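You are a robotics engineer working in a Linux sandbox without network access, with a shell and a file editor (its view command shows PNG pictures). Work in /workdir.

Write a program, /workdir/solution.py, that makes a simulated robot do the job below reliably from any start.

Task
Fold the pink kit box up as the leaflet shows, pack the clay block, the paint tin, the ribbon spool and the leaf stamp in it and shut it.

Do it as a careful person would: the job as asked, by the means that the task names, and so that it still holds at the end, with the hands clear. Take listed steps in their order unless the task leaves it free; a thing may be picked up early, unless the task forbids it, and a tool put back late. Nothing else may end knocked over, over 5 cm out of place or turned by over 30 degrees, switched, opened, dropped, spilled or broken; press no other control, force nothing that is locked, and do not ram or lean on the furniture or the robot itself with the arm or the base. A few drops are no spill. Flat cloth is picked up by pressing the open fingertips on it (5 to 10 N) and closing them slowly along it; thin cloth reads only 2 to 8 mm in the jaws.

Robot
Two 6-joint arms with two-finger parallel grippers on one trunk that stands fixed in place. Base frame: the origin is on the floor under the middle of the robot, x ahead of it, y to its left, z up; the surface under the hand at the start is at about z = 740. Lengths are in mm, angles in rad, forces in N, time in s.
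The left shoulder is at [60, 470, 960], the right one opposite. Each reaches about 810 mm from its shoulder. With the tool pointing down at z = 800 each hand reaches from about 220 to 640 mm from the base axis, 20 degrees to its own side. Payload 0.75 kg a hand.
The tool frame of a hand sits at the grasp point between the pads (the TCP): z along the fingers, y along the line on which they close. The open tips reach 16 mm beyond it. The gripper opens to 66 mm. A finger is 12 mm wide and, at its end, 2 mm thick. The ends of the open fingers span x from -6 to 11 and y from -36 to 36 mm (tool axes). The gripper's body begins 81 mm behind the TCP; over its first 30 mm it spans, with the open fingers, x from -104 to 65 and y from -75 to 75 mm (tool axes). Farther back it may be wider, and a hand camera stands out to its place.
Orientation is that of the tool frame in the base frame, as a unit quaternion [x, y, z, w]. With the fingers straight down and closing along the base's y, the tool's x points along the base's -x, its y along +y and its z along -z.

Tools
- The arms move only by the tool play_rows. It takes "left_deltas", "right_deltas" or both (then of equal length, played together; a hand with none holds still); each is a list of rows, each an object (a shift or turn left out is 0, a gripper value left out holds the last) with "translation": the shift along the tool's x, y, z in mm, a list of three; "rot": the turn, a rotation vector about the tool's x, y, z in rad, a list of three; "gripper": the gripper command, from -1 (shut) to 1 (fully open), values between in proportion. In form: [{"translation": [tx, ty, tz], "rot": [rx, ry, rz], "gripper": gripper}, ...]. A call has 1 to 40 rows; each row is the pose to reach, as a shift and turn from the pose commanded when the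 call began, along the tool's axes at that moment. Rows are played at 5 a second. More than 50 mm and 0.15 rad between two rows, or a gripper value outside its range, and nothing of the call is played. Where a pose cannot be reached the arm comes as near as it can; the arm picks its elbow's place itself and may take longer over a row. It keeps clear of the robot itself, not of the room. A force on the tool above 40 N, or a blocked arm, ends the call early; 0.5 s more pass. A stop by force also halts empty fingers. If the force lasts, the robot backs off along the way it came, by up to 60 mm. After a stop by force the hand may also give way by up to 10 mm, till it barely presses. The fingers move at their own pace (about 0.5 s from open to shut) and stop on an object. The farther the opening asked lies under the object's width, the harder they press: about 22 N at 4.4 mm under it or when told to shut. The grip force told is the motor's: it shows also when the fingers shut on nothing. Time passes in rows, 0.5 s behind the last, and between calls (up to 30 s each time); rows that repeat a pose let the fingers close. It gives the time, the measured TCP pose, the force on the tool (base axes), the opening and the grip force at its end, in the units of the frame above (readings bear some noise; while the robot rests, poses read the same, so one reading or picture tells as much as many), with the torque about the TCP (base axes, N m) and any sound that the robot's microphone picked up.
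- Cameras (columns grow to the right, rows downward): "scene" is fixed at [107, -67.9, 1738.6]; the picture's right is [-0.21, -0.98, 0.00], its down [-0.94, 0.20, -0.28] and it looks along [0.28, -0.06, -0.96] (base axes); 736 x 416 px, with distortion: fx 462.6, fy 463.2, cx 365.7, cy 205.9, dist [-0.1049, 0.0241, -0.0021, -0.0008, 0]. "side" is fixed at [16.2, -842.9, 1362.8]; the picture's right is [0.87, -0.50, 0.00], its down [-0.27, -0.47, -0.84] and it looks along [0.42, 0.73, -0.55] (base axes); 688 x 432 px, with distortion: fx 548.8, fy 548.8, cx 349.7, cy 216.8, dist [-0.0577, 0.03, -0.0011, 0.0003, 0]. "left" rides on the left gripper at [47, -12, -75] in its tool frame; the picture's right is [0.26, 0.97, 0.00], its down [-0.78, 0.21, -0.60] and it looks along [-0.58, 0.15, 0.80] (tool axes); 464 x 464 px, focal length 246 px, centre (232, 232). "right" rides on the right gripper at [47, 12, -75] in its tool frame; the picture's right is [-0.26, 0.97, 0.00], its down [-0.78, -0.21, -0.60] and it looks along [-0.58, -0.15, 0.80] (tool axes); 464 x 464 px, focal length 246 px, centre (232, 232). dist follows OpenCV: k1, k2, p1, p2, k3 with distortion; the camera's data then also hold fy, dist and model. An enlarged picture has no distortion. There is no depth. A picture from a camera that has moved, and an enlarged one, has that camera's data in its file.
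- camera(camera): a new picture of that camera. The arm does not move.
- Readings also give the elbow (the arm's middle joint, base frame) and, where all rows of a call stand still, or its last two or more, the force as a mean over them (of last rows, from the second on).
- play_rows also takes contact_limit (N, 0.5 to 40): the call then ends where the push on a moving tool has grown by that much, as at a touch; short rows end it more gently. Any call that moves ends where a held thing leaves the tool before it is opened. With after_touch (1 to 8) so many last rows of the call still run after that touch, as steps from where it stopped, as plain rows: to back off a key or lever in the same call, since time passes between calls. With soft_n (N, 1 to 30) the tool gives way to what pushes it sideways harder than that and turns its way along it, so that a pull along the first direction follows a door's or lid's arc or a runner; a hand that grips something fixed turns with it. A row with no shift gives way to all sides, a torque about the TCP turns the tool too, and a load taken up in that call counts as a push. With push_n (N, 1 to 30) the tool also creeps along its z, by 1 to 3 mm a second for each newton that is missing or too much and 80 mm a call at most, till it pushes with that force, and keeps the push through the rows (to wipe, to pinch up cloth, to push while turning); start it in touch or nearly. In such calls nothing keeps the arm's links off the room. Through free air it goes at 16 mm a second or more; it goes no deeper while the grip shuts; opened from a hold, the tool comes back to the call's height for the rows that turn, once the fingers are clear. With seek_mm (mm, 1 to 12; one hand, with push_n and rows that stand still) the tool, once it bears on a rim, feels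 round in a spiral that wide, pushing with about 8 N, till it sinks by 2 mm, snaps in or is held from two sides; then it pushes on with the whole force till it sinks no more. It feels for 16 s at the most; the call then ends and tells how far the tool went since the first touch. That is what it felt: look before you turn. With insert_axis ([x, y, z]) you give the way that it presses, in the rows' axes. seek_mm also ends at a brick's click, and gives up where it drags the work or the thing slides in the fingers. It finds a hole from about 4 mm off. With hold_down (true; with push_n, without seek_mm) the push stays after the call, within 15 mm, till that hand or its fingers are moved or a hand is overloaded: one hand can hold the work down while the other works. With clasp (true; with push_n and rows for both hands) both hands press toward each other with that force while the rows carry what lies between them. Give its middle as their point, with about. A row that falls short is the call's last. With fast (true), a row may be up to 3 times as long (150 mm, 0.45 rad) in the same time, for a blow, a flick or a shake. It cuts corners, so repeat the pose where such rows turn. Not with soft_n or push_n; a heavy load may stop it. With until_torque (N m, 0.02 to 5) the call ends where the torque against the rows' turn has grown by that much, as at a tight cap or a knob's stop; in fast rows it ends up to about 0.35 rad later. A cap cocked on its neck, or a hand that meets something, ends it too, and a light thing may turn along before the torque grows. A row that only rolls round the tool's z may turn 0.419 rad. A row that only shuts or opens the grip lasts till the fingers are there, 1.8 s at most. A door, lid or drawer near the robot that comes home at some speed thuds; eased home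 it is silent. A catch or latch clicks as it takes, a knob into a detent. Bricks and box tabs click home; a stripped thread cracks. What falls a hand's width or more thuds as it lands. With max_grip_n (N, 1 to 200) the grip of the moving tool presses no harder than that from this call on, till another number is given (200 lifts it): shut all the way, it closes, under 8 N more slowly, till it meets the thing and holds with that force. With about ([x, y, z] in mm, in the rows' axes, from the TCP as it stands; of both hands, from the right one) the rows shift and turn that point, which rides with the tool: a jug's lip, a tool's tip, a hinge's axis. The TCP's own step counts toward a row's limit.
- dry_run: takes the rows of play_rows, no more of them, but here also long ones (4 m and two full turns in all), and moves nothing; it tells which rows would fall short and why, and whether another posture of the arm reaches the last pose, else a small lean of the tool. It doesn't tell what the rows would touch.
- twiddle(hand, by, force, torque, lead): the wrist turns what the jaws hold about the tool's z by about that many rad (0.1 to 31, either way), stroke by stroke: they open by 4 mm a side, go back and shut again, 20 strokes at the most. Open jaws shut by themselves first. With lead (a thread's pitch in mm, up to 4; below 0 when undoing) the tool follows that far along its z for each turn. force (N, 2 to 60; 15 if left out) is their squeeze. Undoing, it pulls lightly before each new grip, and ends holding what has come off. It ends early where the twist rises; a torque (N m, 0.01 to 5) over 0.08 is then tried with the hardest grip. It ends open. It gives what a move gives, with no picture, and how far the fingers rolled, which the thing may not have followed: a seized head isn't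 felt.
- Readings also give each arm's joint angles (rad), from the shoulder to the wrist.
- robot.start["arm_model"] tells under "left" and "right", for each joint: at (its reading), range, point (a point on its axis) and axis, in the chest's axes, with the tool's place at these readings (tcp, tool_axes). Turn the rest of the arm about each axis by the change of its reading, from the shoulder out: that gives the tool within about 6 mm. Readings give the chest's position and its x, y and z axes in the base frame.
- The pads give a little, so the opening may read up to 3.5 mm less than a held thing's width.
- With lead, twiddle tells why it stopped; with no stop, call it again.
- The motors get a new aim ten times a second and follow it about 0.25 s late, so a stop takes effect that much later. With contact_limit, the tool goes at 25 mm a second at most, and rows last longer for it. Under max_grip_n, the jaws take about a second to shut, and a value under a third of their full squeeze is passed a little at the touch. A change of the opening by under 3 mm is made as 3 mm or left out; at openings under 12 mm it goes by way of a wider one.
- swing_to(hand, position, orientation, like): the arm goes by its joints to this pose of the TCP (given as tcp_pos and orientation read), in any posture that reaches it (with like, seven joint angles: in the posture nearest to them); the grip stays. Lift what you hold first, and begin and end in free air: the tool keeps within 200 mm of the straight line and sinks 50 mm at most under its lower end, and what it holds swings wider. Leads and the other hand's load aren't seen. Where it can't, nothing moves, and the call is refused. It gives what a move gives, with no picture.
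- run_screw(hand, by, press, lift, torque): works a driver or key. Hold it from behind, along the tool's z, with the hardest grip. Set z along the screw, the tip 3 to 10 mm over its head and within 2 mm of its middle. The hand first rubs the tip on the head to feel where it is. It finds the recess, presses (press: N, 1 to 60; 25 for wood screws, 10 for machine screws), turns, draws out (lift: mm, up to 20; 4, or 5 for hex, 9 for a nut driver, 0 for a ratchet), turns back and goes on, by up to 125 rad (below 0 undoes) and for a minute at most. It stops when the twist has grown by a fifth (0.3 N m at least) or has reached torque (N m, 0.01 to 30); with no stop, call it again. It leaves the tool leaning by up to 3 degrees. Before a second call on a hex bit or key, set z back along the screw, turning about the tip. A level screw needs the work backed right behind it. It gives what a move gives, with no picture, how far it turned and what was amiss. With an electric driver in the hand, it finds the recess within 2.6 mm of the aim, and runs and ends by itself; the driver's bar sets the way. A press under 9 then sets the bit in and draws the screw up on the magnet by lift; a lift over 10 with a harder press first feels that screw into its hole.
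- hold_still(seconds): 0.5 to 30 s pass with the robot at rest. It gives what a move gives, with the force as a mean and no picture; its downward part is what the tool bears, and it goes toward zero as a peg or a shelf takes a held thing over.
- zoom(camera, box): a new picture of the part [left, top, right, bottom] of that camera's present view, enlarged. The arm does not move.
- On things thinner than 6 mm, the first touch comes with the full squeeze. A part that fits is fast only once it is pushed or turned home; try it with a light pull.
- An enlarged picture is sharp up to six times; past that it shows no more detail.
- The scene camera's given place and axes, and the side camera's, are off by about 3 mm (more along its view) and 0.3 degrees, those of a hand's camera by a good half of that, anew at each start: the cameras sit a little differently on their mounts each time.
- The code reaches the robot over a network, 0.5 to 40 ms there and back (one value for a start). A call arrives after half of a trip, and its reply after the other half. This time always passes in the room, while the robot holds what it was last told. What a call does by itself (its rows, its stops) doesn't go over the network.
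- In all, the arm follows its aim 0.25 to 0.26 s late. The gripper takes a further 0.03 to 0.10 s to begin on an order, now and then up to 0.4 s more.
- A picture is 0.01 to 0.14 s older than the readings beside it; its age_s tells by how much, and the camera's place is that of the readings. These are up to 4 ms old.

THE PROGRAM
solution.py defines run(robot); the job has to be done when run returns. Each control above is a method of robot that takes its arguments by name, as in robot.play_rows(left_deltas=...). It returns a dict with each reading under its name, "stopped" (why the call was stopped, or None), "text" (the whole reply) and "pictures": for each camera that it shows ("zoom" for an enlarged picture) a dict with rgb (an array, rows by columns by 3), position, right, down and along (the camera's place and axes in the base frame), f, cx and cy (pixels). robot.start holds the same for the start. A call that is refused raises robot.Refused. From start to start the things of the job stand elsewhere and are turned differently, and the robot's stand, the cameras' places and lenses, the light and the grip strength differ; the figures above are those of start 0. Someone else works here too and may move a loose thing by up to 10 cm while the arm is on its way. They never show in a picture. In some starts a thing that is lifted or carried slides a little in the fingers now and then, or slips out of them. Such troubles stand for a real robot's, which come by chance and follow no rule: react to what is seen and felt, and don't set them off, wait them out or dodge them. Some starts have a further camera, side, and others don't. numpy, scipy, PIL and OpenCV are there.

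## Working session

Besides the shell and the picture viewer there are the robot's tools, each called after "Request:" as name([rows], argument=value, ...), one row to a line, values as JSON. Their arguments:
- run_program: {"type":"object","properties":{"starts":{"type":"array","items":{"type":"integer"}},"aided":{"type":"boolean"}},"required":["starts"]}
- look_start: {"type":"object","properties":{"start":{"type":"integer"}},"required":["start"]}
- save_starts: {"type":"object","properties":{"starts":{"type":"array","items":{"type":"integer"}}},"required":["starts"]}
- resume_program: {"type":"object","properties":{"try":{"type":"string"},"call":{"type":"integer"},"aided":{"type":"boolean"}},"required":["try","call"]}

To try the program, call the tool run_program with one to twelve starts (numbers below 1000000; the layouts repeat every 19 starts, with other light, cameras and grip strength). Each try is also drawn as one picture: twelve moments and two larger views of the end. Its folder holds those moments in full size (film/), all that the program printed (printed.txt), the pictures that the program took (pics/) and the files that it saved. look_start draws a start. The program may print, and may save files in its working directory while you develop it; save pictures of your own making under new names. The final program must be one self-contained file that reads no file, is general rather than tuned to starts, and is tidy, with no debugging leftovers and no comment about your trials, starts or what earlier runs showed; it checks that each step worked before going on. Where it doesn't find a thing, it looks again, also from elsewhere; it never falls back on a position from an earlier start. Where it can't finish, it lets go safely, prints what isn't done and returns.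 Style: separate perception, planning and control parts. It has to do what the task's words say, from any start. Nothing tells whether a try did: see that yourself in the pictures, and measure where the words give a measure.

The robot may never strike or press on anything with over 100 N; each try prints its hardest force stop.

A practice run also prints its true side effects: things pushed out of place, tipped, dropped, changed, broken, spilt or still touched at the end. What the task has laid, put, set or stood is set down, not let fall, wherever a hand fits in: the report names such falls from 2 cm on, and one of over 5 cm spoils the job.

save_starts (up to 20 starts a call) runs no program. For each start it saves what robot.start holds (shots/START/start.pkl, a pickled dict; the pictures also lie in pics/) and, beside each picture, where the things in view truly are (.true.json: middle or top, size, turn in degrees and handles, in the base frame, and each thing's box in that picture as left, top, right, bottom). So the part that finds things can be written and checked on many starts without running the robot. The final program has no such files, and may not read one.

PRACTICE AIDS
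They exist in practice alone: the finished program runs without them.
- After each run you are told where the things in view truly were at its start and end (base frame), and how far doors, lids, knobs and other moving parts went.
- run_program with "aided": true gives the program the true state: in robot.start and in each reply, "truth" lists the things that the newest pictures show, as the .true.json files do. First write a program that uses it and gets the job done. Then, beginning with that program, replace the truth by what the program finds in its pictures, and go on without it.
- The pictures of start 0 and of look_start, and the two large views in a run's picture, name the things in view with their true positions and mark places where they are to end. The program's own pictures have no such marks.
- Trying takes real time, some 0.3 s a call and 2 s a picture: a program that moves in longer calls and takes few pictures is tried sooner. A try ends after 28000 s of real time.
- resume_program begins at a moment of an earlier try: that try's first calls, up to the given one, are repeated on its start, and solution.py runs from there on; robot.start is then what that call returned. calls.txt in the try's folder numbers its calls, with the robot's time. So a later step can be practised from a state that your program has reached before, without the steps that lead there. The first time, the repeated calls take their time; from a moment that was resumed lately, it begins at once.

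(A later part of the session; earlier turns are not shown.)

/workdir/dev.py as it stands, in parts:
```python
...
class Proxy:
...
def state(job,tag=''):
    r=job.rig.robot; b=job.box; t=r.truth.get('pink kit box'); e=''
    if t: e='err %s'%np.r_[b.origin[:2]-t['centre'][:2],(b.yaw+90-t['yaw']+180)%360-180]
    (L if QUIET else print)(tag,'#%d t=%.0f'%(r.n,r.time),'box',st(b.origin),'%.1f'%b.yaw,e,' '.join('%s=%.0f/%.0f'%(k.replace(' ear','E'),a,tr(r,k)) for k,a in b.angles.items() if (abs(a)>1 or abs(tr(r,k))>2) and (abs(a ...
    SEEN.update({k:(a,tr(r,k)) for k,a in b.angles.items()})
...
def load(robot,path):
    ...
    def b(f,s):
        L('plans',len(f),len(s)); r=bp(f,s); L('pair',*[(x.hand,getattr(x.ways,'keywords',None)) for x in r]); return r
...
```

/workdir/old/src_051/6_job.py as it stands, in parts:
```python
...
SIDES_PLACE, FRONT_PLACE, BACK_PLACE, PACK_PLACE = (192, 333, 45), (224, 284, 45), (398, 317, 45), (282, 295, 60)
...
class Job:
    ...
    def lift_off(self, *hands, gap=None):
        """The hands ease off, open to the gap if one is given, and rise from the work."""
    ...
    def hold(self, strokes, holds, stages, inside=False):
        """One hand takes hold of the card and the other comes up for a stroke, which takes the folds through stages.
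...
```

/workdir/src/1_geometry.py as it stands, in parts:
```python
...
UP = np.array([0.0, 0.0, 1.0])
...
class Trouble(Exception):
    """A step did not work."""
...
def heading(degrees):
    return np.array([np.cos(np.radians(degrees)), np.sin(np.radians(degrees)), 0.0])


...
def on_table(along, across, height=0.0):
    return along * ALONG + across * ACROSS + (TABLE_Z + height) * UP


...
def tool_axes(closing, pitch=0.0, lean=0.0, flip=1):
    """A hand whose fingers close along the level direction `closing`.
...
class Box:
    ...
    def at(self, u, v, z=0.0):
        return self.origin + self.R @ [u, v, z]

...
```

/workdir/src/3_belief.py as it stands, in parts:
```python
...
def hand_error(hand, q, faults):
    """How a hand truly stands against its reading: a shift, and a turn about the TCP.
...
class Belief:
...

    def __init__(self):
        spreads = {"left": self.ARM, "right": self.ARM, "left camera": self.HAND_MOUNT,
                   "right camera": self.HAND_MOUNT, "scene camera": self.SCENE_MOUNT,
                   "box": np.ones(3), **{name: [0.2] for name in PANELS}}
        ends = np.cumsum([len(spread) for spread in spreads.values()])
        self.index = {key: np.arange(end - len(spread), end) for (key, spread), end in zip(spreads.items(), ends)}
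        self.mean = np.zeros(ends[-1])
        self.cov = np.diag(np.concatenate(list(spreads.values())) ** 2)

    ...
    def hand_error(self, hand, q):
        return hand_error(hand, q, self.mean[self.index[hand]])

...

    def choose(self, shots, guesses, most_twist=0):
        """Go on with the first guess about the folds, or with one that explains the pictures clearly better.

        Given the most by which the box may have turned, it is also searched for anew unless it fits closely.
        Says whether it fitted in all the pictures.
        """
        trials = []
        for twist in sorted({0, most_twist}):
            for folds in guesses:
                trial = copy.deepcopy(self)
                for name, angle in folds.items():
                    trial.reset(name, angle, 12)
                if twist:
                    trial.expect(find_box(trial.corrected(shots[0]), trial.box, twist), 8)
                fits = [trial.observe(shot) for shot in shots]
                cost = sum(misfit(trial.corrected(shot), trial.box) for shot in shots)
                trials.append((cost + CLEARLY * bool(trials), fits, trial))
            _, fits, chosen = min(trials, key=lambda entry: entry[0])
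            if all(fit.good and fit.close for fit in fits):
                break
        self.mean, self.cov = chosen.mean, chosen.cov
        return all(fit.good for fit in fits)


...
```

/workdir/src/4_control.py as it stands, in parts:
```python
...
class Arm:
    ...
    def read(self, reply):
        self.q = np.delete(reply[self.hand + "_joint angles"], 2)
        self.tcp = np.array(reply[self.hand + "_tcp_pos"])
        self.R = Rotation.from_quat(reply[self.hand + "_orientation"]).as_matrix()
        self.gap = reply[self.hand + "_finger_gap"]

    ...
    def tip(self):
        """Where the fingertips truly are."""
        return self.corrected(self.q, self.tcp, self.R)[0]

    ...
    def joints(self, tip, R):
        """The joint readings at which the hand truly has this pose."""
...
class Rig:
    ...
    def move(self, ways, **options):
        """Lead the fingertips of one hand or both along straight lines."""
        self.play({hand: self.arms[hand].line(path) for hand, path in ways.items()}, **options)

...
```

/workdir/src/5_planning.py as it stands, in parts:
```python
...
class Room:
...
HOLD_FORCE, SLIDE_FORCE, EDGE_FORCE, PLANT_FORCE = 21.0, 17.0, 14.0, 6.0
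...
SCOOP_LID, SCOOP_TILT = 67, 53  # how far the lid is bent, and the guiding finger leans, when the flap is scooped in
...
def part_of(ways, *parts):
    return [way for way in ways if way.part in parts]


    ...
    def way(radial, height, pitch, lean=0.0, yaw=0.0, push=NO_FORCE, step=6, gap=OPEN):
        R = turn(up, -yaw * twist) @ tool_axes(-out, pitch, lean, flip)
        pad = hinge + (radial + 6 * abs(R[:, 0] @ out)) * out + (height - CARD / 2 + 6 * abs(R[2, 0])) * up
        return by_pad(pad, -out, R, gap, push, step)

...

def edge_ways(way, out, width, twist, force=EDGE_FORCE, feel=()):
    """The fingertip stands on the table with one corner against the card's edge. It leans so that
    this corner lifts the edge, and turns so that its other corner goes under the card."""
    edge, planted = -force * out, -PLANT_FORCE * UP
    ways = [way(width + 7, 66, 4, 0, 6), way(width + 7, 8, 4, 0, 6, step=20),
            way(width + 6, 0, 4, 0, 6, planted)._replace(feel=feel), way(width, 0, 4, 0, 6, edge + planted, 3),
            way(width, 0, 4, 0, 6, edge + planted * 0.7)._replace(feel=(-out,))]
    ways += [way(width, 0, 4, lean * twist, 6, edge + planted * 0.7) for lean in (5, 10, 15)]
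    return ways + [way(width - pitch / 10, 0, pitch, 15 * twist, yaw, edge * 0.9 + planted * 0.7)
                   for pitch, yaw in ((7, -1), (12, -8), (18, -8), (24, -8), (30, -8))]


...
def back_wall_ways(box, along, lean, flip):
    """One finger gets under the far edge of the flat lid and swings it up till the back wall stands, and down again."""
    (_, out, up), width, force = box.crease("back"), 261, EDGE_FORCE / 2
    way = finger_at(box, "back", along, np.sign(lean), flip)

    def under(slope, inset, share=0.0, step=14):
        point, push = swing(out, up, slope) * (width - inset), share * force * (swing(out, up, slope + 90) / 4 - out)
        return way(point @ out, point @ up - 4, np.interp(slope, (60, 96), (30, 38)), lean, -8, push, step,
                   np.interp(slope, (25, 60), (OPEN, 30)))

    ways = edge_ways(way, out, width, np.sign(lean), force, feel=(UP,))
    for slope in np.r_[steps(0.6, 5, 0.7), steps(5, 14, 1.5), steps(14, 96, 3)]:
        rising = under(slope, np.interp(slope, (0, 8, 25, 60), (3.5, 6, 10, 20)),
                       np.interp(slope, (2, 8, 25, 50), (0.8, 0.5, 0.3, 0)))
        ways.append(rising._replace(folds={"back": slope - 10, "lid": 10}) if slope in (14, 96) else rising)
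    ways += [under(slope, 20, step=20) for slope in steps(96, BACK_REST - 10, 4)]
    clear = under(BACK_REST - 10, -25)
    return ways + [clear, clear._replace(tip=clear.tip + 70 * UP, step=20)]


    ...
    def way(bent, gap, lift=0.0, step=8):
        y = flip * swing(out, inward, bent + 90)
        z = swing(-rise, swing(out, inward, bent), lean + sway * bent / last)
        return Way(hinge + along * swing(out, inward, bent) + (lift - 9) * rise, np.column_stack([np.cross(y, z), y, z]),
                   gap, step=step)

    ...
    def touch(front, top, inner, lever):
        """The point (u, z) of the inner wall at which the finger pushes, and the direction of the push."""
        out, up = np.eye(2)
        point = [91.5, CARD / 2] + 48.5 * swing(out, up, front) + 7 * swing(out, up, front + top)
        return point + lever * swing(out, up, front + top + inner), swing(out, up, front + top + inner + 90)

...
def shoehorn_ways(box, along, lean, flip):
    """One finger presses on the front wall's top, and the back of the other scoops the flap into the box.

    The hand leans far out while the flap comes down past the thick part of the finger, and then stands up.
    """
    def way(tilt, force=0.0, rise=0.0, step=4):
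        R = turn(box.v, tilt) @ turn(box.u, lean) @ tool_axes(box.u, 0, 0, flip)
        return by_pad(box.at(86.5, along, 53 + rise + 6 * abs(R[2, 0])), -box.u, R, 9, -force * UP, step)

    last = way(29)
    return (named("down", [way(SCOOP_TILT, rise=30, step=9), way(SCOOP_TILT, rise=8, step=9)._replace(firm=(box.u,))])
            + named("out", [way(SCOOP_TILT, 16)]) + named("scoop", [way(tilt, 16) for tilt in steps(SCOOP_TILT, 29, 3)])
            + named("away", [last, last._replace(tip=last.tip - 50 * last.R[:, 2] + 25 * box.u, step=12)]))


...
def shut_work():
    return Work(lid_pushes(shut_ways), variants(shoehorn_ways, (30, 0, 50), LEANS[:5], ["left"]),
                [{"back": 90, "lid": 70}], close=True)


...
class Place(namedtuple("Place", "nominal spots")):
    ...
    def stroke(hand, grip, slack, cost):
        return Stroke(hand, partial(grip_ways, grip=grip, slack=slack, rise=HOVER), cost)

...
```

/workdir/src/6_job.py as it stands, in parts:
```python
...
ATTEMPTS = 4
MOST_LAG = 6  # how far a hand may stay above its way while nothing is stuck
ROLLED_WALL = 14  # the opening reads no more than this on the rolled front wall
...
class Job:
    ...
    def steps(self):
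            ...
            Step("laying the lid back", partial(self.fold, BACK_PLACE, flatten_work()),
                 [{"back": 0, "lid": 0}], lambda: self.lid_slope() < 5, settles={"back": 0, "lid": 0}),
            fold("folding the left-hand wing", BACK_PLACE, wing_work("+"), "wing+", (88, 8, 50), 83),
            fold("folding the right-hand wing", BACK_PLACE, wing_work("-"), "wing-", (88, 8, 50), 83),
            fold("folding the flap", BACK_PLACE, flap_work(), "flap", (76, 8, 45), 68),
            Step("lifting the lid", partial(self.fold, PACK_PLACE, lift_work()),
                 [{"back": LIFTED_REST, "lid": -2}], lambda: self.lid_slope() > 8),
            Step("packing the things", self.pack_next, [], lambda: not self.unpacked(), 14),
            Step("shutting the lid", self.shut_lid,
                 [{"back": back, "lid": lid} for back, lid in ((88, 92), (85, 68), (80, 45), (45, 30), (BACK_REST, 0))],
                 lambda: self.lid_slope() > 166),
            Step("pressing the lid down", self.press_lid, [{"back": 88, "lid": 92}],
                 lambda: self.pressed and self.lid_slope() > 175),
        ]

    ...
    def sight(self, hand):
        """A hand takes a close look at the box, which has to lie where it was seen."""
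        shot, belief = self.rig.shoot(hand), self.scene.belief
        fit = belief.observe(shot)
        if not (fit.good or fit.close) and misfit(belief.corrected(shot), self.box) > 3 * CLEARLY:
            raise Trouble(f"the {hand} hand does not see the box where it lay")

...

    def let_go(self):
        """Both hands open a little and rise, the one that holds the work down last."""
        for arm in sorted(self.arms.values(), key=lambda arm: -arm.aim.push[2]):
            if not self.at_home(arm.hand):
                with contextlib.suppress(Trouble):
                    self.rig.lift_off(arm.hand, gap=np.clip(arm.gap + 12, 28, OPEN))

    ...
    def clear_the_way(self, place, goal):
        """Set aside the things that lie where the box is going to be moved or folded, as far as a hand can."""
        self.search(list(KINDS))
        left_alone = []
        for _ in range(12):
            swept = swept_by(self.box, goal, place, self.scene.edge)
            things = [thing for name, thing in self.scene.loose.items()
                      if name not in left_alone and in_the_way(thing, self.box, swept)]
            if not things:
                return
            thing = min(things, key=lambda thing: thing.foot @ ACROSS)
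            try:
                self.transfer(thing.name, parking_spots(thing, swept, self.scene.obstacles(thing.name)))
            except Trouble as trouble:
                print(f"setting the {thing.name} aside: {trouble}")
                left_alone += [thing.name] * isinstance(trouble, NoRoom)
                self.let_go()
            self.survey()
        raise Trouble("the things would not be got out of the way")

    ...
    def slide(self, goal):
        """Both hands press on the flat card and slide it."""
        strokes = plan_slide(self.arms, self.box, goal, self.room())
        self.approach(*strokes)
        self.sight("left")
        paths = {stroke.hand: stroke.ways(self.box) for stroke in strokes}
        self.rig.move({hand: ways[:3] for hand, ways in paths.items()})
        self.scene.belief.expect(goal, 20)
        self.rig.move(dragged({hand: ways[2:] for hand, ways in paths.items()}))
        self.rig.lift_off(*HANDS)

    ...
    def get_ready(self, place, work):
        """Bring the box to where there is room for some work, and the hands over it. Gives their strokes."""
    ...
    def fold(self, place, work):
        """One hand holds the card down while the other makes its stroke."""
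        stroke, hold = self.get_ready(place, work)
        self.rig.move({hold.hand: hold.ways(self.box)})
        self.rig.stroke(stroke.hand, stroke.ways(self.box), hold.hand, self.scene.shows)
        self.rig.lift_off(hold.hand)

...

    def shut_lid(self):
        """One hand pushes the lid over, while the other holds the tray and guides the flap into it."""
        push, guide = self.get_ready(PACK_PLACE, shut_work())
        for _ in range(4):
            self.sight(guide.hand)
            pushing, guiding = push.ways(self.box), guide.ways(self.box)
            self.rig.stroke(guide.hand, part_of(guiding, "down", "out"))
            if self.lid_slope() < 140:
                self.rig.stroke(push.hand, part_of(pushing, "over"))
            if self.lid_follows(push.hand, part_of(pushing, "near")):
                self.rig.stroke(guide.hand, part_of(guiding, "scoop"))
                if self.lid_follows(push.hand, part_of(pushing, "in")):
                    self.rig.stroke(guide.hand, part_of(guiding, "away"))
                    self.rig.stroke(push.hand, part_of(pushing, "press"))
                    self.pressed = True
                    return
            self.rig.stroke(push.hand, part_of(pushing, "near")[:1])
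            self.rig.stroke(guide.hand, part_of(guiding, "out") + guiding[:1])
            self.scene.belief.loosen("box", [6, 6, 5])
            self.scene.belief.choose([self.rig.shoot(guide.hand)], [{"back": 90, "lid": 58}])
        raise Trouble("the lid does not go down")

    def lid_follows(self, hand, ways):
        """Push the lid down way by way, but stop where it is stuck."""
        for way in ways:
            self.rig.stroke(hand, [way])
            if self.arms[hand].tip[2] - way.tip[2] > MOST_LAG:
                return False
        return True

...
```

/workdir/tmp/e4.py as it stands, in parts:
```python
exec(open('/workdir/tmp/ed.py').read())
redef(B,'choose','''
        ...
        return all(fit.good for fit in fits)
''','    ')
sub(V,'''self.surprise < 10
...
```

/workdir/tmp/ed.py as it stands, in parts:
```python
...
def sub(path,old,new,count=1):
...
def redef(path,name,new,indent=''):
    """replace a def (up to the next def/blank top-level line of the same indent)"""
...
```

```bash
cd /workdir; cp -r src old/src_078; cat > tmp/e1.py <<'EOF'
exec(open('/workdir/tmp/ed.py').read())
redef(P,'edge_ways','''def edge_ways(way, out, width, twist, force=EDGE_FORCE, feeling=False):
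    """The fingertip stands on the table with one corner against the card's edge. It leans so that
    this corner lifts the edge, and turns so that its other corner goes under the card."""
    edge, planted = -force * out, -PLANT_FORCE * UP
    above, down = way(width + 7, 8, 4, 0, 6, step=20), way(width + 6, 0, 4, 0, 6, planted)
    ways = [way(width + 7, 66, 4, 0, 6), above] + [down._replace(feel=(UP,)), above._replace(step=6)] * feeling
    ways += [down, way(width, 0, 4, 0, 6, edge + planted, 3), way(width, 0, 4, 0, 6, edge + planted * 0.7)._replace(feel=(-out,))]
    ways += [way(width, 0, 4, lean * twist, 6, edge + planted * 0.7) for lean in (5, 10, 15)]
    return ways + [way(width - pitch / 10, 0, pitch, 15 * twist, yaw, edge * 0.9 + planted * 0.7)
                   for pitch, yaw in ((7, -1), (12, -8), (18, -8), (24, -8), (30, -8))]
''')
sub(P,"force, feel=(UP,))","force, feeling=True)")
sub(P,"box.at(86.5, along, 53 + rise","box.at(86.5, along, 51 + rise")
sub(P,"[way(SCOOP_TILT, rise=30, step=9), way(SCOOP_TILT, rise=8, step=9)","[way(SCOOP_TILT, rise=32, step=9), way(SCOOP_TILT, rise=10, step=9)")
sub(B,'''    def choose(self, shots''','''    def touch(self, hand, q, height):
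        """Learn from fingertips that bear on the card while they are thought to be so high above it."""
        def level(state):
            return hand_error(hand, q, state[self.index[hand]])[2]

        H = np.array([(level(self.mean + step) - level(self.mean)) / 1e-4 for step in np.eye(len(self.mean)) * 1e-4])
        gain = self.cov @ H / (H @ self.cov @ H + self.TOUCH_NOISE ** 2)
        self.mean -= gain * height
        self.cov -= np.outer(gain, H @ self.cov)

    def choose(self, shots''')
sub(B,'''
    def __init__(self):
        spreads =''','''    TOUCH_NOISE = 0.8

    def __init__(self):
        spreads =''')
sub(J,'''        self.rig.move({hand: ways[:3] for hand, ways in paths.items()})
''','''        self.press_down({hand: ways[:3] for hand, ways in paths.items()})
''')
sub(J,'''        self.rig.move({hold.hand: hold.ways(self.box)})
''','''        self.press_down({hold.hand: hold.ways(self.box)})
''')
sub(J,'''    def let_go(self):''','''    def press_down(self, paths):
        """Hands come down on the flat card, which shows how high they truly are."""
        self.rig.move(paths)
        for hand, (*_, down) in paths.items():
            arm = self.arms[hand]
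            if abs(arm.tip[2] - down.tip[2]) < MOST_LAG + 2:
                self.scene.belief.touch(hand, arm.q, arm.tip[2] - down.tip[2])

    def let_go(self):''')
redef(J,'shut_lid','''    def shut_lid(self):
        """One hand pushes the lid over, while the other holds the tray and guides the flap into it."""
        push, guide = self.get_ready(PACK_PLACE, shut_work())
        self.sight(guide.hand)
        pushing, guiding = push.ways(self.box), guide.ways(self.box)
        self.rig.stroke(guide.hand, part_of(guiding, "down", "out"))
        self.rig.stroke(push.hand, part_of(pushing, "over"))
        for _ in range(3):
            if self.lid_follows(push.hand, part_of(pushing, "near")):
                self.rig.stroke(guide.hand, part_of(guiding, "scoop"))
                if self.lid_follows(push.hand, part_of(pushing, "in")):
                    self.rig.stroke(guide.hand, part_of(guiding, "away"))
                    self.rig.stroke(push.hand, part_of(pushing, "press"))
                    self.pressed = True
                    return
            self.rig.stroke(push.hand, part_of(pushing, "near")[:1])
            self.rig.stroke(guide.hand, part_of(guiding, "out"))
        self.rig.stroke(guide.hand, part_of(guiding, "away"))
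        raise Trouble("the lid does not go down")
''',4)
sub(J,"if self.arms[hand].tip[2] - way.tip[2] > MOST_LAG:\n                return False","if self.arms[hand].tip[2] - way.tip[2] > LID_LAG:\n                return False")
sub(J,"MOST_LAG = 6  # how far a hand may stay above its way while nothing is stuck","MOST_LAG, LID_LAG = 6, 9  # how far a hand may stay above its way while nothing is stuck: as a rule, and on the lid")
sub(J,'''                left_alone += [thing.name] * isinstance(trouble, NoRoom)
''','''                if isinstance(trouble, NoRoom):
                    left_alone.append(thing.name)
''')
EOF
python3 tmp/e1.py; cat tmp/ed.py; sed -n '/def shut_lid/,/def press_lid/p' src/6*.py | head -40; sed -n '/^def dragged/,/^HOVER/p' src/5*.py; cat tmp/full.py; cat tmp/mc.sh
```

```text
import re
def sub(path,old,new,count=1):
    s=open('/workdir/'+path).read()
    assert s.count(old)>=1,(path,old[:60])
    assert count!=1 or s.count(old)==1,('many',path,old[:60])
    open('/workdir/'+path,'w').write(s.replace(old,new))
def redef(path,name,new,indent=''):
    """replace a def (up to the next def/blank top-level line of the same indent)"""
    s=open('/workdir/'+path).read()
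    m=re.search(r'^%sdef %s\(.*?(?=^\n*(?:%s)\S|\Z)'%(indent,name,'|'.join([indent,''])),s[0:],re.S|re.M)
    i=m.start(); j=re.search(r'\n\n+(?=(?:%s)\S)|\n\Z'%('|'.join([indent,''])),s[i:]).start()+i
    open('/workdir/'+path,'w').write(s[:i]+new.strip('\n')+s[j:])
G,V,B,C,P,J='src/1_geometry.py src/2_vision.py src/3_belief.py src/4_control.py src/5_planning.py src/6_job.py'.split()
    def shut_lid(self):
        """One hand pushes the lid over, while the other holds the tray and guides the flap into it."""
        push, guide = self.get_ready(PACK_PLACE, shut_work())
        for _ in range(4):
            self.sight(guide.hand)
            pushing, guiding = push.ways(self.box), guide.ways(self.box)
            self.rig.stroke(guide.hand, part_of(guiding, "down", "out"))
            if self.lid_slope() < 140:
                self.rig.stroke(push.hand, part_of(pushing, "over"))
            if self.lid_follows(push.hand, part_of(pushing, "near")):
                self.rig.stroke(guide.hand, part_of(guiding, "scoop"))
                if self.lid_follows(push.hand, part_of(pushing, "in")):
                    self.rig.stroke(guide.hand, part_of(guiding, "away"))
                    self.rig.stroke(push.hand, part_of(pushing, "press"))
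                    self.pressed = True
                    return
            self.rig.stroke(push.hand, part_of(pushing, "near")[:1])
            self.rig.stroke(guide.hand, part_of(guiding, "out") + guiding[:1])
            self.scene.belief.loosen("box", [6, 6, 5])
            self.scene.belief.choose([self.rig.shoot(guide.hand)], [{"back": 90, "lid": 58}])
        raise Trouble("the lid does not go down")

    def lid_follows(self, hand, ways):
        """Push the lid down way by way, but stop where it is stuck."""
        for way in ways:
            self.rig.stroke(hand, [way])
            if self.arms[hand].tip[2] - way.tip[2] > MOST_LAG:
                return False
        return True

    def press_lid(self):
def dragged(paths):
    """The paths of two pressing hands, kept in step and drawing along their way."""
    shifts = {hand: ways[-1].tip - ways[0].tip for hand, ways in paths.items()}
    lengths = {hand: max(np.linalg.norm(shift), 5) for hand, shift in shifts.items()}
    count = max(lengths.values()) // 12 + 2
    return {hand: [way._replace(push=way.push + 0.35 * SLIDE_FORCE * shifts[hand] / lengths[hand],
                                step=lengths[hand] / count + 0.01) for way in ways] for hand, ways in paths.items()}


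def plan_slide(arms, box, goal, room):
    """Strokes with which both hands press on the flat card and slide it to a goal."""
    flat = [name for name, (R, _) in box.frames().items() if R[2, 2] > 0.997]
    spots = {hand: [(u, v, rank) for rank, (panel, u, v) in enumerate(SLIDE_SPOTS[hand]) if panel in flat] for hand in HANDS}
    strokes = [[towing(press, goal) for press in presses([hand], spots[hand], SLIDE_FORCE)] for hand in HANDS]
    return best_pair(*(feasible(arms, one_hand, box, room) for one_hand in strokes))


# ---- strokes on the things

HOVER, TAKING_SLACK, LEAVING_SLACK, SWEEP_MARGIN = 72.0, 22.0, 9.0, 9.0
exec(open('/workdir/dev.py').read())
QUIET.append(1)
def run(robot):
    stages(robot,['begin','side-..press'])
#!/bin/bash
# mc.sh "starts" stages [seed-offset] : dry runs, one line each
for s in $1; do echo $s; done | xargs -P2 -I{} bash -c "echo {} \$(OMP_NUM_THREADS=1 OPENBLAS_NUM_THREADS=1 PAR=1 Q=1 SEED=\$(( ${3:-0} ? ${3:-0}+{} : 0 )) python3 /workdir/tmp/dry.py {} $2 2>&1 | cut -c1-170 | uniq | tail -3 | tr '\n' '|')"Traceback (most recent call last):
  File "/workdir/tmp/e1.py", line 48, in <module>
    redef(J,'shut_lid','''    def shut_lid(self):
    ~~~~~^^^^^^^^^^^^^^^^^^^^^^^^^^^^^^^^^^^^^^^^
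            """One hand pushes the lid over, while the other holds the tray and guides the flap into it."""
            ^^^^^^^^^^^^^^^^^^^^^^^^^^^^^^^^^^^^^^^^^^^^^^^^^^^^^^^^^^^^^^^^^^^^^^^^^^^^^^^^^^^^^^^^^^^^^^^
    ...<16 lines>...
            raise Trouble("the lid does not go down")
            ^^^^^^^^^^^^^^^^^^^^^^^^^^^^^^^^^^^^^^^^^
    ''',4)
    ^^^^^^
  File "<string>", line 10, in redef
TypeError: sequence item 0: expected str instance, int found
```

```bash
cd /workdir; python3 - <<'EOF'
s=open('tmp/e1.py').read()
s="exec(open('/workdir/tmp/ed.py').read())\n"+s[s.index("redef(J,'shut_lid'"):]
s=s.replace("''',4)","''','    ')").replace('''        self.rig.stroke(guide.hand, part_of(guiding, "away"))
        raise''','''        self.rig.lift_off(push.hand)
        self.rig.stroke(guide.hand, part_of(guiding, "away"))
        raise''')
exec(s)
EOF
diff old/src_078/6_job.py src/6_job.py | grep -c '^[<>]'; cat tmp/dry.py | head -70
```

```text
36
"""plan stages offline (dry.py start stages [seed]): the fake robot plays the rows; looks confirm the first guess"""
import sys,os; sys.path.insert(0,'/workdir/tmp'); ck=os.path.abspath(sys.argv[1]) if sys.argv[1].endswith('pkl') else None
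wd='/tmp/d%d'%os.getpid() if os.environ.get('PAR') else '/tmp'; os.makedirs(wd,exist_ok=True); os.chdir(wd)
from fake import Fake
exec(open('/workdir/dev.py').read())
os.environ['PAR']='1'; f=Fake(2 if ck else int(sys.argv[1])); open('log.txt','w'); J=[]
if os.environ.get('Q'): QUIET.append(1)
seed=int(os.environ.get('SEED',0)); rng=np.random.default_rng(seed)
T={t['name']:t for t in f.start['truth']}
def choose(s,shots,g,*a):
    for n,a in g[0].items(): s.reset(n,a+rng.normal(0,1.2)*bool(seed)*(a>40),1)
    return True
M.Belief.choose=choose; M.Belief.observe=lambda s,shot:M.Fit(0,0,999,1,0); M.Scene.shows=lambda *a:True
M.Scene.take_in=lambda *a:True; M.ROLLED_WALL=M.GAP_SLACK=M.MOST_LAG=99; M.Rig.shoot=lambda s,c:None; M.Belief.corrected=lambda *a:None
M.find_thing=lambda v,t,*a:(t,1)
def seat(job,f=M.Job.seat_tabs): job.rig.clicks=2; f(job)
M.Job.seat_tabs=seat
ex=M.Belief.expect
def expect(s,b,sp): d=rng.uniform(-1,1,3)*[5,5,2.5]*bool(seed); ex(s,b.moved(b.x+d[0],b.y+d[1],b.yaw+d[2]),sp)
M.Belief.expect=expect
def put(job):
    J.append(job)
    if ck:
        for h,A in job.arms.items(): P=forward(h,A.loaded+A.lead); f.cmd[h]=(P.tcp,P.R)
    else:
        t=T['pink kit box']; ex(job.scene.belief,Box(*t['centre'][:2],t['yaw']-90),1)
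        for n in KINDS: job.scene.loose[n]=Thing(n,np.array([*T[n]['centre'][:2],740.]),T[n]['yaw'])
        job.scene.leaflet=pickle.load(open('/workdir/tmp/leaflets.pkl','rb'))[int(sys.argv[1])]
        job.scene.edge=pickle.load(open('/workdir/tmp/table_edges.pkl','rb'))[int(sys.argv[1])]; B=job.scene.belief
        if seed:
            for h in HANDS: B.mean[B.index[h]]=rng.normal(size=14)*B.ARM*0.7
    if len(sys.argv)>3: exec(sys.argv[3],globals()|{'job':job})
job=stages(f,[put]+sys.argv[2].split(','),ck)
```

```bash
cd /workdir; sed -i 's/M.ROLLED_WALL=M.GAP_SLACK=M.MOST_LAG=99/M.ROLLED_WALL=M.GAP_SLACK=M.MOST_LAG=M.LID_LAG=99; M.Belief.touch=lambda *a:None/' tmp/dry.py; time tmp/mc.sh "15 16 17 18" side-..press 7; python3 - <<'EOF'
import os; os.chdir('/tmp')
exec(open('/workdir/dev.py').read())
job,n=pickle.load(open('/workdir/runs/074_start103/ck_begin.pkl','rb')); b=job.scene.belief; A=job.arms['right']
q=A.joints(job.box.at(0,0,3),tool_axes(heading(90)))
q2=A.joints(on_table(70,360,3),tool_axes(heading(45)))
for k in range(3):
    e0=b.hand_error('right',q)[2],b.hand_error('right',q2)[2]; x=4.5 if k==0 else 4.5+e0[0]-first
    if k==0: first=e0[0]
    b.touch('right',q,x); print(x,np.array(e0),np.array([b.hand_error('right',q)[2],b.hand_error('right',q2)[2]]),b.mean[b.index['right camera']][:3])
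EOF
```

```text
16 finished|
15 finished|
18 finished|
17 finished|
4.5 [2.2 1.7] [-1.5 -2. ] [ 1.6  0.9 -2.8]
0.836195195850391 [-1.5 -2. ] [-1.9 -2.4] [ 1.6  0.9 -3.1]
0.46081800746658175 [-1.9 -2.4] [-2.  -2.5] [ 1.6  0.9 -3.3]
real	2m27.410s
user	4m39.414s
sys	0m0.793s
```

```bash
cd /workdir; cp tmp/full.py solution.py; cp -r src old/src_079
```

```text
(no output)
```

Request:
run_program(starts=[110,111,112,113,114,115,116,117,118,119], aided=true)

```text
start 110: the program ran to its end; ended at 1243 s after 523 calls; force stops 1, the hardest at 40 N; side effects: none; picture: runs/079_start110/film.png
truly, at the start (base frame, mm): pink kit box middle [298.0, -178.0, 741.0], turned 130.0 degrees; clay block middle [453.0, 88.0, 749.0], turned -30.0 degrees; pink kit box inside top [297.0, -179.0, 743.0], turned 130.0 degrees; paint tin middle [520.0, -39.0, 749.0], turned -118.0 degrees; ribbon spool middle [544.0, -165.0, 749.0], turned -140.0 degrees; leaf stamp middle [602.0, -116.0, 749.0], turned -89.0 degrees; leaflet middle [540.0, -408.0, 873.0], turned -134.0 degrees; pink kit box right front ear middle [317.0, -18.0, 741.0], turned to -0.0 degrees (shut 90.0, open 0.0); pink kit box left side middle [369.0, -262.0, 741.0], turned to 0.0 degrees (shut 90.0, open 0.0); pink kit box inner wall middle [428.0, -68.0, 741.0], turned to 0.0 degrees (shut 90.0, open 0.0); pink kit box wall top middle [408.0, -86.0, 741.0], turned to -0.0 degrees (shut 90.0, open 0.0); pink kit box front wall middle [387.0, -103.0, 741.0], turned to -0.0 degrees (shut 90.0, open 0.0); pink kit box left front ear middle [459.0, -187.0, 741.0], turned to -0.0 degrees (shut 90.0, open 0.0); pink kit box left back ear middle [281.0, -336.0, 741.0], turned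 to 0.0 degrees (shut 90.0, open 0.0); pink kit box right side middle [227.0, -93.0, 741.0], turned to 0.0 degrees (shut 90.0, open 0.0); pink kit box back wall middle [210.0, -252.0, 741.0], turned to -0.0 degrees (shut 90.0, open 0.0)
truly, at the end (base frame, mm): pink kit box middle [419.0, -11.0, 741.0], turned 154.0 degrees; clay block middle [402.0, 23.0, 752.0], turned -26.0 degrees; pink kit box inside top [418.0, -12.0, 743.0], turned 154.0 degrees; paint tin middle [432.0, -55.0, 752.0], turned -141.0 degrees; ribbon spool middle [369.0, -18.0, 752.0], turned -80.0 degrees; leaf stamp middle [469.0, -5.0, 752.0], turned -87.0 degrees; pink kit box lid flap middle [321.0, -211.0, 918.0], turned to 74.5 degrees (shut 90.0, open 0.0); pink kit box right front ear middle [407.0, 94.0, 765.0], turned to 89.6 degrees (shut 90.0, open 0.0); pink kit box lid middle [337.0, -177.0, 833.0], turned to 29.6 degrees (shut 90.0, open 0.0); pink kit box left lid wing middle [417.0, -201.0, 846.0], turned to 89.7 degrees (shut 90.0, open 0.0); pink kit box wall top middle [457.0, 69.0, 789.0], turned to 94.2 degrees (shut 90.0, open 0.0); pink kit box right lid wing middle [269.0, -129.0, 846.0], turned to 88.7 degrees (shut 90.0, open 0.0); pink kit box front wall middle [459.0, 72.0, 766.0], turned to 89.4 degrees (shut 90.0, open 0.0); pink kit box inner wall middle [456.0, 65.0, 765.0], turned to 84.9 degrees (shut 90.0, open 0.0); pink kit box right side middle [342.0, 27.0, 766.0], turned to 91.6 degrees (shut 90.0, open 0.0); leaflet middle [540.0, -408.0, 873.0], turned -134.0 degrees
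truly, parts that move: pink kit box right front ear turns from 90 (shut) to 0 (open) degrees: -0 at the start, -0 to 91.4 on the way, 89.6 at the end; pink kit box left side turns from 90 (shut) to 0 (open) degrees: 0 at the start, 0 to 135.1 on the way, 91.6 at the end; pink kit box inner wall turns from 90 (shut) to 0 (open) degrees: 0 at the start, 0 to 107 on the way, 84.9 at the end; pink kit box wall top turns from 90 (shut) to 0 (open) degrees: -0 at the start, -0 to 98.4 on the way, 94.2 at the end; pink kit box front wall turns from 90 (shut) to 0 (open) degrees: -0 at the start, -0.1 to 91 on the way, 89.4 at the end; pink kit box left front ear turns from 90 (shut) to 0 (open) degrees: -0 at the start, -2.2 to 91.3 on the way, 89.6 at the end; pink kit box left back ear turns from 90 (shut) to 0 (open) degrees: 0 at the start, -2.2 to 172 on the way, 93.4 at the end; pink kit box right side turns from 90 (shut) to 0 (open) degrees: 0 at the start, 0 to 130.6 on the way, 91.6 at the end
raising the back wall: a move ended early: stopped in row 12 (left hand): the force on the tool passed its limit at 40 N (the readings are from after the stop); the commanded pose is now the measured one
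shutting the lid: the lid does not go down
shutting the lid: the lid does not go down
shutting the lid did not work
FAILED in shut #523 t=1243 box [285.6 304.5] 63.7 err [-1.7 -2.4 -0.3] top=86/94 inner=93/85 back=26/17 lid=27/30 flap=72/74 side+=89/92 side-=89/92 backE+=92/93 wing-=88/90

start 111: the program ran to its end; ended at 1237 s after 521 calls; force stops 0; side effects: none; picture: runs/079_start111/film.png
truly, at the start (base frame, mm): pink kit box middle [309.0, -204.0, 741.0], turned 131.0 degrees; clay block middle [487.0, 81.0, 749.0], turned -64.0 degrees; pink kit box inside top [307.0, -205.0, 743.0], turned 131.0 degrees; paint tin middle [394.0, 52.0, 749.0], turned -143.0 degrees; ribbon spool middle [626.0, -131.0, 749.0], turned -157.0 degrees; leaf stamp middle [559.0, -26.0, 749.0], turned -139.0 degrees; pink kit box front wall middle [396.0, -127.0, 741.0], turned to -0.0 degrees (shut 90.0, open 0.0); pink kit box left side middle [382.0, -287.0, 741.0], turned to 0.0 degrees (shut 90.0, open 0.0); pink kit box wall top middle [416.0, -109.0, 741.0], turned to -0.0 degrees (shut 90.0, open 0.0); pink kit box left front ear middle [470.0, -209.0, 741.0], turned to -0.0 degrees (shut 90.0, open 0.0); pink kit box inner wall middle [436.0, -91.0, 741.0], turned to 0.0 degrees (shut 90.0, open 0.0); pink kit box right side middle [235.0, -121.0, 741.0], turned to 0.0 degrees (shut 90.0, open 0.0); pink kit box right front ear middle [324.0, -43.0, 741.0], turned to -0.0 degrees (shut 90.0, open 0.0); pink kit box back wall middle [222.0, -280.0, 741.0], turned to -0.0 degrees (shut 90.0, open 0.0); leaflet middle [517.0, -418.0, 873.0], turned -139.0 degrees; pink kit box left back ear middle [296.0, -363.0, 741.0], turned to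 0.0 degrees (shut 90.0, open 0.0)
truly, at the end (base frame, mm): pink kit box middle [423.0, -17.0, 741.0], turned 157.0 degrees; clay block middle [404.0, 18.0, 752.0], turned -24.0 degrees; pink kit box inside top [423.0, -19.0, 743.0], turned 157.0 degrees; paint tin middle [473.0, -15.0, 752.0], turned -165.0 degrees; ribbon spool middle [433.0, -69.0, 752.0], turned 148.0 degrees; leaf stamp middle [366.0, -42.0, 752.0], turned -113.0 degrees; pink kit box right front ear middle [406.0, 87.0, 766.0], turned to 89.6 degrees (shut 90.0, open 0.0); pink kit box wall top middle [459.0, 64.0, 790.0], turned to 90.5 degrees (shut 90.0, open 0.0); pink kit box front wall middle [460.0, 67.0, 766.0], turned to 89.4 degrees (shut 90.0, open 0.0); pink kit box inner wall middle [457.0, 60.0, 766.0], turned to 88.7 degrees (shut 90.0, open 0.0); leaflet middle [517.0, -418.0, 873.0], turned -139.0 degrees; pink kit box lid flap middle [455.0, 56.0, 763.0], turned to 85.0 degrees (shut 90.0, open 0.0); pink kit box right side middle [344.0, 17.0, 766.0], turned to 89.6 degrees (shut 90.0, open 0.0); pink kit box right lid wing middle [346.0, 11.0, 767.0], turned to 88.7 degrees (shut 90.0, open 0.0); pink kit box left front ear middle [511.0, 41.0, 766.0], turned to 89.6 degrees (shut 90.0, open 0.0); pink kit box lid middle [421.0, -24.0, 786.0], turned to 94.7 degrees (shut 90.0, open 0.0)
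truly, parts that move: pink kit box front wall turns from 90 (shut) to 0 (open) degrees: -0 at the start, -0.1 to 90.8 on the way, 89.4 at the end; pink kit box left side turns from 90 (shut) to 0 (open) degrees: 0 at the start, 0 to 135.2 on the way, 89.3 at the end; pink kit box wall top turns from 90 (shut) to 0 (open) degrees: -0 at the start, -0 to 98.2 on the way, 90.5 at the end; pink kit box left front ear turns from 90 (shut) to 0 (open) degrees: -0 at the start, -2.2 to 90.9 on the way, 89.6 at the end; pink kit box inner wall turns from 90 (shut) to 0 (open) degrees: 0 at the start, 0 to 108.1 on the way, 88.7 at the end; pink kit box right side turns from 90 (shut) to 0 (open) degrees: 0 at the start, 0 to 130.3 on the way, 89.6 at the end; pink kit box right front ear turns from 90 (shut) to 0 (open) degrees: -0 at the start, -0.2 to 90.9 on the way, 89.6 at the end; pink kit box back wall turns from 90 (shut) to 0 (open) degrees: -0 at the start, -0.6 to 83.7 on the way, 49.3 at the end
shutting the lid: a move ended early: stopped in row 7 (left hand): the held thing left the tool; the commanded pose is now the measured one
shutting the lid: the lid does not go down
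shutting the lid: a move ended early: stopped in row 7 (left hand): the held thing left the tool; the commanded pose is now the measured one
finished

start 112: the program ran to its end; ended at 1121 s after 450 calls; force stops 1, the hardest at 40 N; side effects: none; picture: runs/079_start112/film.png
truly, at the start (base frame, mm): pink kit box middle [326.0, -152.0, 741.0], turned 142.0 degrees; clay block middle [421.0, 78.0, 749.0], turned -35.0 degrees; pink kit box inside top [325.0, -153.0, 743.0], turned 142.0 degrees; paint tin middle [561.0, 27.0, 749.0], turned -145.0 degrees; ribbon spool middle [585.0, -162.0, 749.0], turned -117.0 degrees; leaf stamp middle [570.0, -77.0, 749.0], turned -128.0 degrees; pink kit box left side middle [413.0, -221.0, 741.0], turned to 0.0 degrees (shut 90.0, open 0.0); leaflet middle [397.0, -459.0, 873.0], turned -134.0 degrees; pink kit box left back ear middle [341.0, -311.0, 741.0], turned to 0.0 degrees (shut 90.0, open 0.0); pink kit box left front ear middle [485.0, -129.0, 741.0], turned to -0.0 degrees (shut 90.0, open 0.0); pink kit box back wall middle [254.0, -243.0, 741.0], turned to -0.0 degrees (shut 90.0, open 0.0); pink kit box right front ear middle [312.0, 9.0, 741.0], turned to -0.0 degrees (shut 90.0, open 0.0); pink kit box left lid wing middle [263.0, -395.0, 741.0], turned to 0.0 degrees (shut 90.0, open 0.0); pink kit box front wall middle [398.0, -61.0, 741.0], turned to -0.0 degrees (shut 90.0, open 0.0); pink kit box inner wall middle [431.0, -19.0, 741.0], turned to 0.0 degrees (shut 90.0, open 0.0); pink kit box wall top middle [415.0, -40.0, 741.0], turned to -0.0 degrees (shut 90.0, open 0.0)
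truly, at the end (base frame, mm): pink kit box middle [423.0, -9.0, 741.0], turned 153.0 degrees; clay block middle [401.0, 30.0, 752.0], turned 154.0 degrees; pink kit box inside top [422.0, -10.0, 743.0], turned 153.0 degrees; paint tin middle [438.0, -61.0, 752.0], turned -172.0 degrees; ribbon spool middle [473.0, -2.0, 752.0], turned -114.0 degrees; leaf stamp middle [371.0, -38.0, 752.0], turned 123.0 degrees; leaflet middle [397.0, -459.0, 873.0], turned -134.0 degrees; pink kit box right front ear middle [411.0, 96.0, 766.0], turned to 89.6 degrees (shut 90.0, open 0.0); pink kit box wall top middle [463.0, 70.0, 790.0], turned to 87.4 degrees (shut 90.0, open 0.0); pink kit box front wall middle [464.0, 73.0, 766.0], turned to 89.4 degrees (shut 90.0, open 0.0); pink kit box lid flap middle [459.0, 63.0, 771.0], turned to 87.6 degrees (shut 90.0, open 0.0); pink kit box inner wall middle [461.0, 67.0, 766.0], turned to 91.8 degrees (shut 90.0, open 0.0); pink kit box right side middle [345.0, 31.0, 766.0], turned to 89.5 degrees (shut 90.0, open 0.0); pink kit box right lid wing middle [347.0, 25.0, 771.0], turned to 88.8 degrees (shut 90.0, open 0.0); pink kit box left front ear middle [514.0, 44.0, 766.0], turned to 89.6 degrees (shut 90.0, open 0.0); pink kit box lid middle [419.0, -15.0, 790.0], turned to 92.1 degrees (shut 90.0, open 0.0)
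truly, parts that move: pink kit box left side turns from 90 (shut) to 0 (open) degrees: 0 at the start, 0 to 135.4 on the way, 89.5 at the end; pink kit box left back ear turns from 90 (shut) to 0 (open) degrees: 0 at the start, -2 to 172 on the way, 92.8 at the end; pink kit box left front ear turns from 90 (shut) to 0 (open) degrees: -0 at the start, -2 to 90.9 on the way, 89.6 at the end; pink kit box back wall turns from 90 (shut) to 0 (open) degrees: -0 at the start, -1 to 83.5 on the way, 15.4 at the end; pink kit box right front ear turns from 90 (shut) to 0 (open) degrees: -0 at the start, -0.4 to 91 on the way, 89.6 at the end; pink kit box left lid wing turns from 90 (shut) to 0 (open) degrees: 0 at the start, 0 to 172 on the way, 89.8 at the end; pink kit box front wall turns from 90 (shut) to 0 (open) degrees: -0 at the start, -0.1 to 90.8 on the way, 89.4 at the end; pink kit box inner wall turns from 90 (shut) to 0 (open) degrees: 0 at the start, 0 to 108.4 on the way, 91.8 at the end
raising the left-hand wall: a move ended early: stopped in row 13 (right hand): the force on the tool passed its limit at 40 N (the readings are from after the stop); the commanded pose is now the measured one
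finished

start 113: the program ran to its end; ended at 621 s after 292 calls; force stops 3, the hardest at 48 N; side effects: none; picture: runs/079_start113/film.png
truly, at the start (base frame, mm): pink kit box middle [294.0, -118.0, 741.0], turned 127.0 degrees; clay block middle [414.0, 124.0, 749.0], turned -49.0 degrees; pink kit box inside top [293.0, -119.0, 743.0], turned 127.0 degrees; paint tin middle [538.0, 64.0, 749.0], turned -100.0 degrees; ribbon spool middle [563.0, -230.0, 749.0], turned -136.0 degrees; leaf stamp middle [589.0, -88.0, 749.0], turned -91.0 degrees; leaflet middle [400.0, -481.0, 873.0], turned -150.0 degrees; pink kit box right front ear middle [320.0, 41.0, 741.0], turned to -0.0 degrees (shut 90.0, open 0.0); pink kit box right side middle [227.0, -30.0, 741.0], turned to 0.0 degrees (shut 90.0, open 0.0); pink kit box front wall middle [386.0, -47.0, 741.0], turned to -0.0 degrees (shut 90.0, open 0.0); pink kit box wall top middle [408.0, -31.0, 741.0], turned to -0.0 degrees (shut 90.0, open 0.0); pink kit box inner wall middle [429.0, -14.0, 741.0], turned to 0.0 degrees (shut 90.0, open 0.0); pink kit box left back ear middle [270.0, -275.0, 741.0], turned to 0.0 degrees (shut 90.0, open 0.0); pink kit box left lid wing middle [173.0, -337.0, 741.0], turned to 0.0 degrees (shut 90.0, open 0.0); pink kit box left side middle [361.0, -206.0, 741.0], turned to 0.0 degrees (shut 90.0, open 0.0); pink kit box left front ear middle [455.0, -134.0, 741.0], turned to -0.0 degrees (shut 90.0, open 0.0)
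truly, at the end (base frame, mm): pink kit box middle [356.0, -29.0, 742.0], turned 132.0 degrees; clay block middle [530.0, 244.0, 749.0], turned -170.0 degrees; pink kit box inside top [355.0, -30.0, 743.0], turned 132.0 degrees; paint tin middle [593.0, 176.0, 749.0], turned -70.0 degrees; ribbon spool middle [563.0, -230.0, 749.0], turned -136.0 degrees; leaf stamp middle [589.0, -88.0, 749.0], turned -91.0 degrees; leaflet middle [400.0, -481.0, 873.0], turned -150.0 degrees; pink kit box right front ear middle [385.0, 79.0, 770.0], turned to 79.8 degrees (shut 90.0, open 0.0); pink kit box left lid wing middle [252.0, -257.0, 742.0], turned to 1.3 degrees (shut 90.0, open 0.0); pink kit box right side middle [296.0, 39.0, 765.0], turned to 80.9 degrees (shut 90.0, open 0.0); pink kit box wall top middle [447.0, 52.0, 782.0], turned to 51.7 degrees (shut 90.0, open 0.0); pink kit box inner wall middle [430.0, 37.0, 794.0], turned to 56.3 degrees (shut 90.0, open 0.0); pink kit box left back ear middle [330.0, -173.0, 765.0], turned to -0.8 degrees (shut 90.0, open 0.0); pink kit box front wall middle [436.0, 42.0, 760.0], turned to 50.3 degrees (shut 90.0, open 0.0); pink kit box lid middle [187.0, -179.0, 742.0], turned to 0.0 degrees (shut 90.0, open 0.0); pink kit box left front ear middle [467.0, -13.0, 770.0], turned to 79.8 degrees (shut 90.0, open 0.0)
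truly, parts that move: pink kit box right front ear turns from 90 (shut) to 0 (open) degrees: -0 at the start, -0 to 115.7 on the way, 79.8 at the end; pink kit box right side turns from 90 (shut) to 0 (open) degrees: 0 at the start, 0 to 131 on the way, 80.9 at the end; pink kit box front wall turns from 90 (shut) to 0 (open) degrees: -0 at the start, -0.1 to 90.9 on the way, 50.3 at the end; pink kit box wall top turns from 90 (shut) to 0 (open) degrees: -0 at the start, -0 to 98.3 on the way, 51.7 at the end; pink kit box inner wall turns from 90 (shut) to 0 (open) degrees: 0 at the start, 0 to 104.7 on the way, 56.3 at the end; pink kit box left back ear turns from 90 (shut) to 0 (open) degrees: 0 at the start, -2.2 to 0.1 on the way, -0.8 at the end; pink kit box left lid wing turns from 90 (shut) to 0 (open) degrees: 0 at the start, 0 to 7.8 on the way, 1.3 at the end; pink kit box left side turns from 90 (shut) to 0 (open) degrees: 0 at the start, 0 to 136.1 on the way, 80.9 at the end
rolling the front wall over: a move ended early: stopped in row 8 (left hand): the arm was blocked; the commanded pose is now the measured one
rolling the front wall over: a move ended early: stopped in row 1 (left hand): the force on the tool passed its limit at 40 N (the readings are from after the stop); the commanded pose is now the measured one
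rolling the front wall over: a move ended early: stopped in row 1 (left hand): the force on the tool passed its limit at 40 N (the readings are from after the stop); the commanded pose is now the measured one
rolling the front wall over: a move ended early: stopped in row 1 (left hand): the force on the tool passed its limit at 48 N (the readings are from after the stop); the commanded pose is now the measured one
rolling the front wall over did not work
FAILED in roll #292 t=621 box [231.6 274.8] 41.5 err [ 2.1 -1.5 -0.5] front=50/50 top=52/52 inner=55/56 side+=81/81 side-=79/81 frontE+=70/80 frontE-=68/80

start 114: the program ran to its end; ended at 1145 s after 472 calls; force stops 1, the hardest at 40 N; side effects: none; picture: runs/079_start114/film.png
truly, at the start (base frame, mm): pink kit box middle [307.0, -155.0, 741.0], turned 125.0 degrees; clay block middle [428.0, 95.0, 749.0], turned -58.0 degrees; pink kit box inside top [306.0, -156.0, 743.0], turned 125.0 degrees; paint tin middle [523.0, 59.0, 749.0], turned -125.0 degrees; ribbon spool middle [555.0, -169.0, 749.0], turned -138.0 degrees; leaf stamp middle [591.0, -82.0, 749.0], turned -108.0 degrees; leaflet middle [588.0, -376.0, 873.0], turned -126.0 degrees; pink kit box left side middle [371.0, -245.0, 741.0], turned to 0.0 degrees (shut 90.0, open 0.0); pink kit box left front ear middle [467.0, -177.0, 741.0], turned to -0.0 degrees (shut 90.0, open 0.0); pink kit box left back ear middle [277.0, -312.0, 741.0], turned to 0.0 degrees (shut 90.0, open 0.0); pink kit box right front ear middle [339.0, 3.0, 741.0], turned to -0.0 degrees (shut 90.0, open 0.0); pink kit box front wall middle [402.0, -88.0, 741.0], turned to -0.0 degrees (shut 90.0, open 0.0); pink kit box right side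 middle [243.0, -65.0, 741.0], turned to 0.0 degrees (shut 90.0, open 0.0); pink kit box wall top middle [424.0, -72.0, 741.0], turned to -0.0 degrees (shut 90.0, open 0.0); pink kit box inner wall middle [446.0, -56.0, 741.0], turned to 0.0 degrees (shut 90.0, open 0.0); pink kit box back wall middle [213.0, -222.0, 741.0], turned to -0.0 degrees (shut 90.0, open 0.0)
truly, at the end (base frame, mm): pink kit box middle [411.0, -6.0, 741.0], turned 151.0 degrees; clay block middle [395.0, 28.0, 752.0], turned 151.0 degrees; pink kit box inside top [410.0, -8.0, 743.0], turned 151.0 degrees; paint tin middle [423.0, -60.0, 752.0], turned -179.0 degrees; ribbon spool middle [363.0, -35.0, 752.0], turned -137.0 degrees; leaf stamp middle [459.0, -8.0, 752.0], turned -149.0 degrees; pink kit box right front ear middle [404.0, 99.0, 766.0], turned to 89.6 degrees (shut 90.0, open 0.0); pink kit box wall top middle [454.0, 71.0, 790.0], turned to 87.9 degrees (shut 90.0, open 0.0); pink kit box front wall middle [456.0, 74.0, 766.0], turned to 89.4 degrees (shut 90.0, open 0.0); pink kit box inner wall middle [453.0, 67.0, 766.0], turned to 91.2 degrees (shut 90.0, open 0.0); pink kit box lid flap middle [450.0, 64.0, 768.0], turned to 86.8 degrees (shut 90.0, open 0.0); pink kit box right side middle [336.0, 36.0, 766.0], turned to 89.5 degrees (shut 90.0, open 0.0); pink kit box right lid wing middle [337.0, 30.0, 770.0], turned to 88.7 degrees (shut 90.0, open 0.0); pink kit box lid middle [408.0, -12.0, 789.0], turned to 92.9 degrees (shut 90.0, open 0.0); pink kit box left front ear middle [505.0, 43.0, 766.0], turned to 89.6 degrees (shut 90.0, open 0.0); leaflet middle [588.0, -376.0, 873.0], turned -126.0 degrees
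truly, parts that move: pink kit box left side turns from 90 (shut) to 0 (open) degrees: 0 at the start, 0 to 135.3 on the way, 89.5 at the end; pink kit box left front ear turns from 90 (shut) to 0 (open) degrees: -0 at the start, -2.2 to 92.1 on the way, 89.6 at the end; pink kit box left back ear turns from 90 (shut) to 0 (open) degrees: 0 at the start, -2.2 to 172 on the way, 93 at the end; pink kit box right front ear turns from 90 (shut) to 0 (open) degrees: -0 at the start, -0.1 to 92.4 on the way, 89.6 at the end; pink kit box front wall turns from 90 (shut) to 0 (open) degrees: -0 at the start, -0.1 to 91.3 on the way, 89.4 at the end; pink kit box right side turns from 90 (shut) to 0 (open) degrees: 0 at the start, 0 to 131.2 on the way, 89.5 at the end; pink kit box wall top turns from 90 (shut) to 0 (open) degrees: -0 at the start, -0 to 98.3 on the way, 87.9 at the end; pink kit box inner wall turns from 90 (shut) to 0 (open) degrees: 0 at the start, 0 to 107 on the way, 91.2 at the end
raising the back wall: a move ended early: stopped in row 7 (left hand): the force on the tool passed its limit at 40 N (the readings are from after the stop); the commanded pose is now the measured one
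packing the things: the fingers do not go down round the clay block
packing the things: the fingers do not go down round the clay block
packing the things: the fingers do not go down round the clay block
packing the things: the fingers do not go down round the clay block
finished

start 115: the program ran to its end; ended at 1049 s after 422 calls; force stops 0; side effects: none; picture: runs/079_start115/film.png
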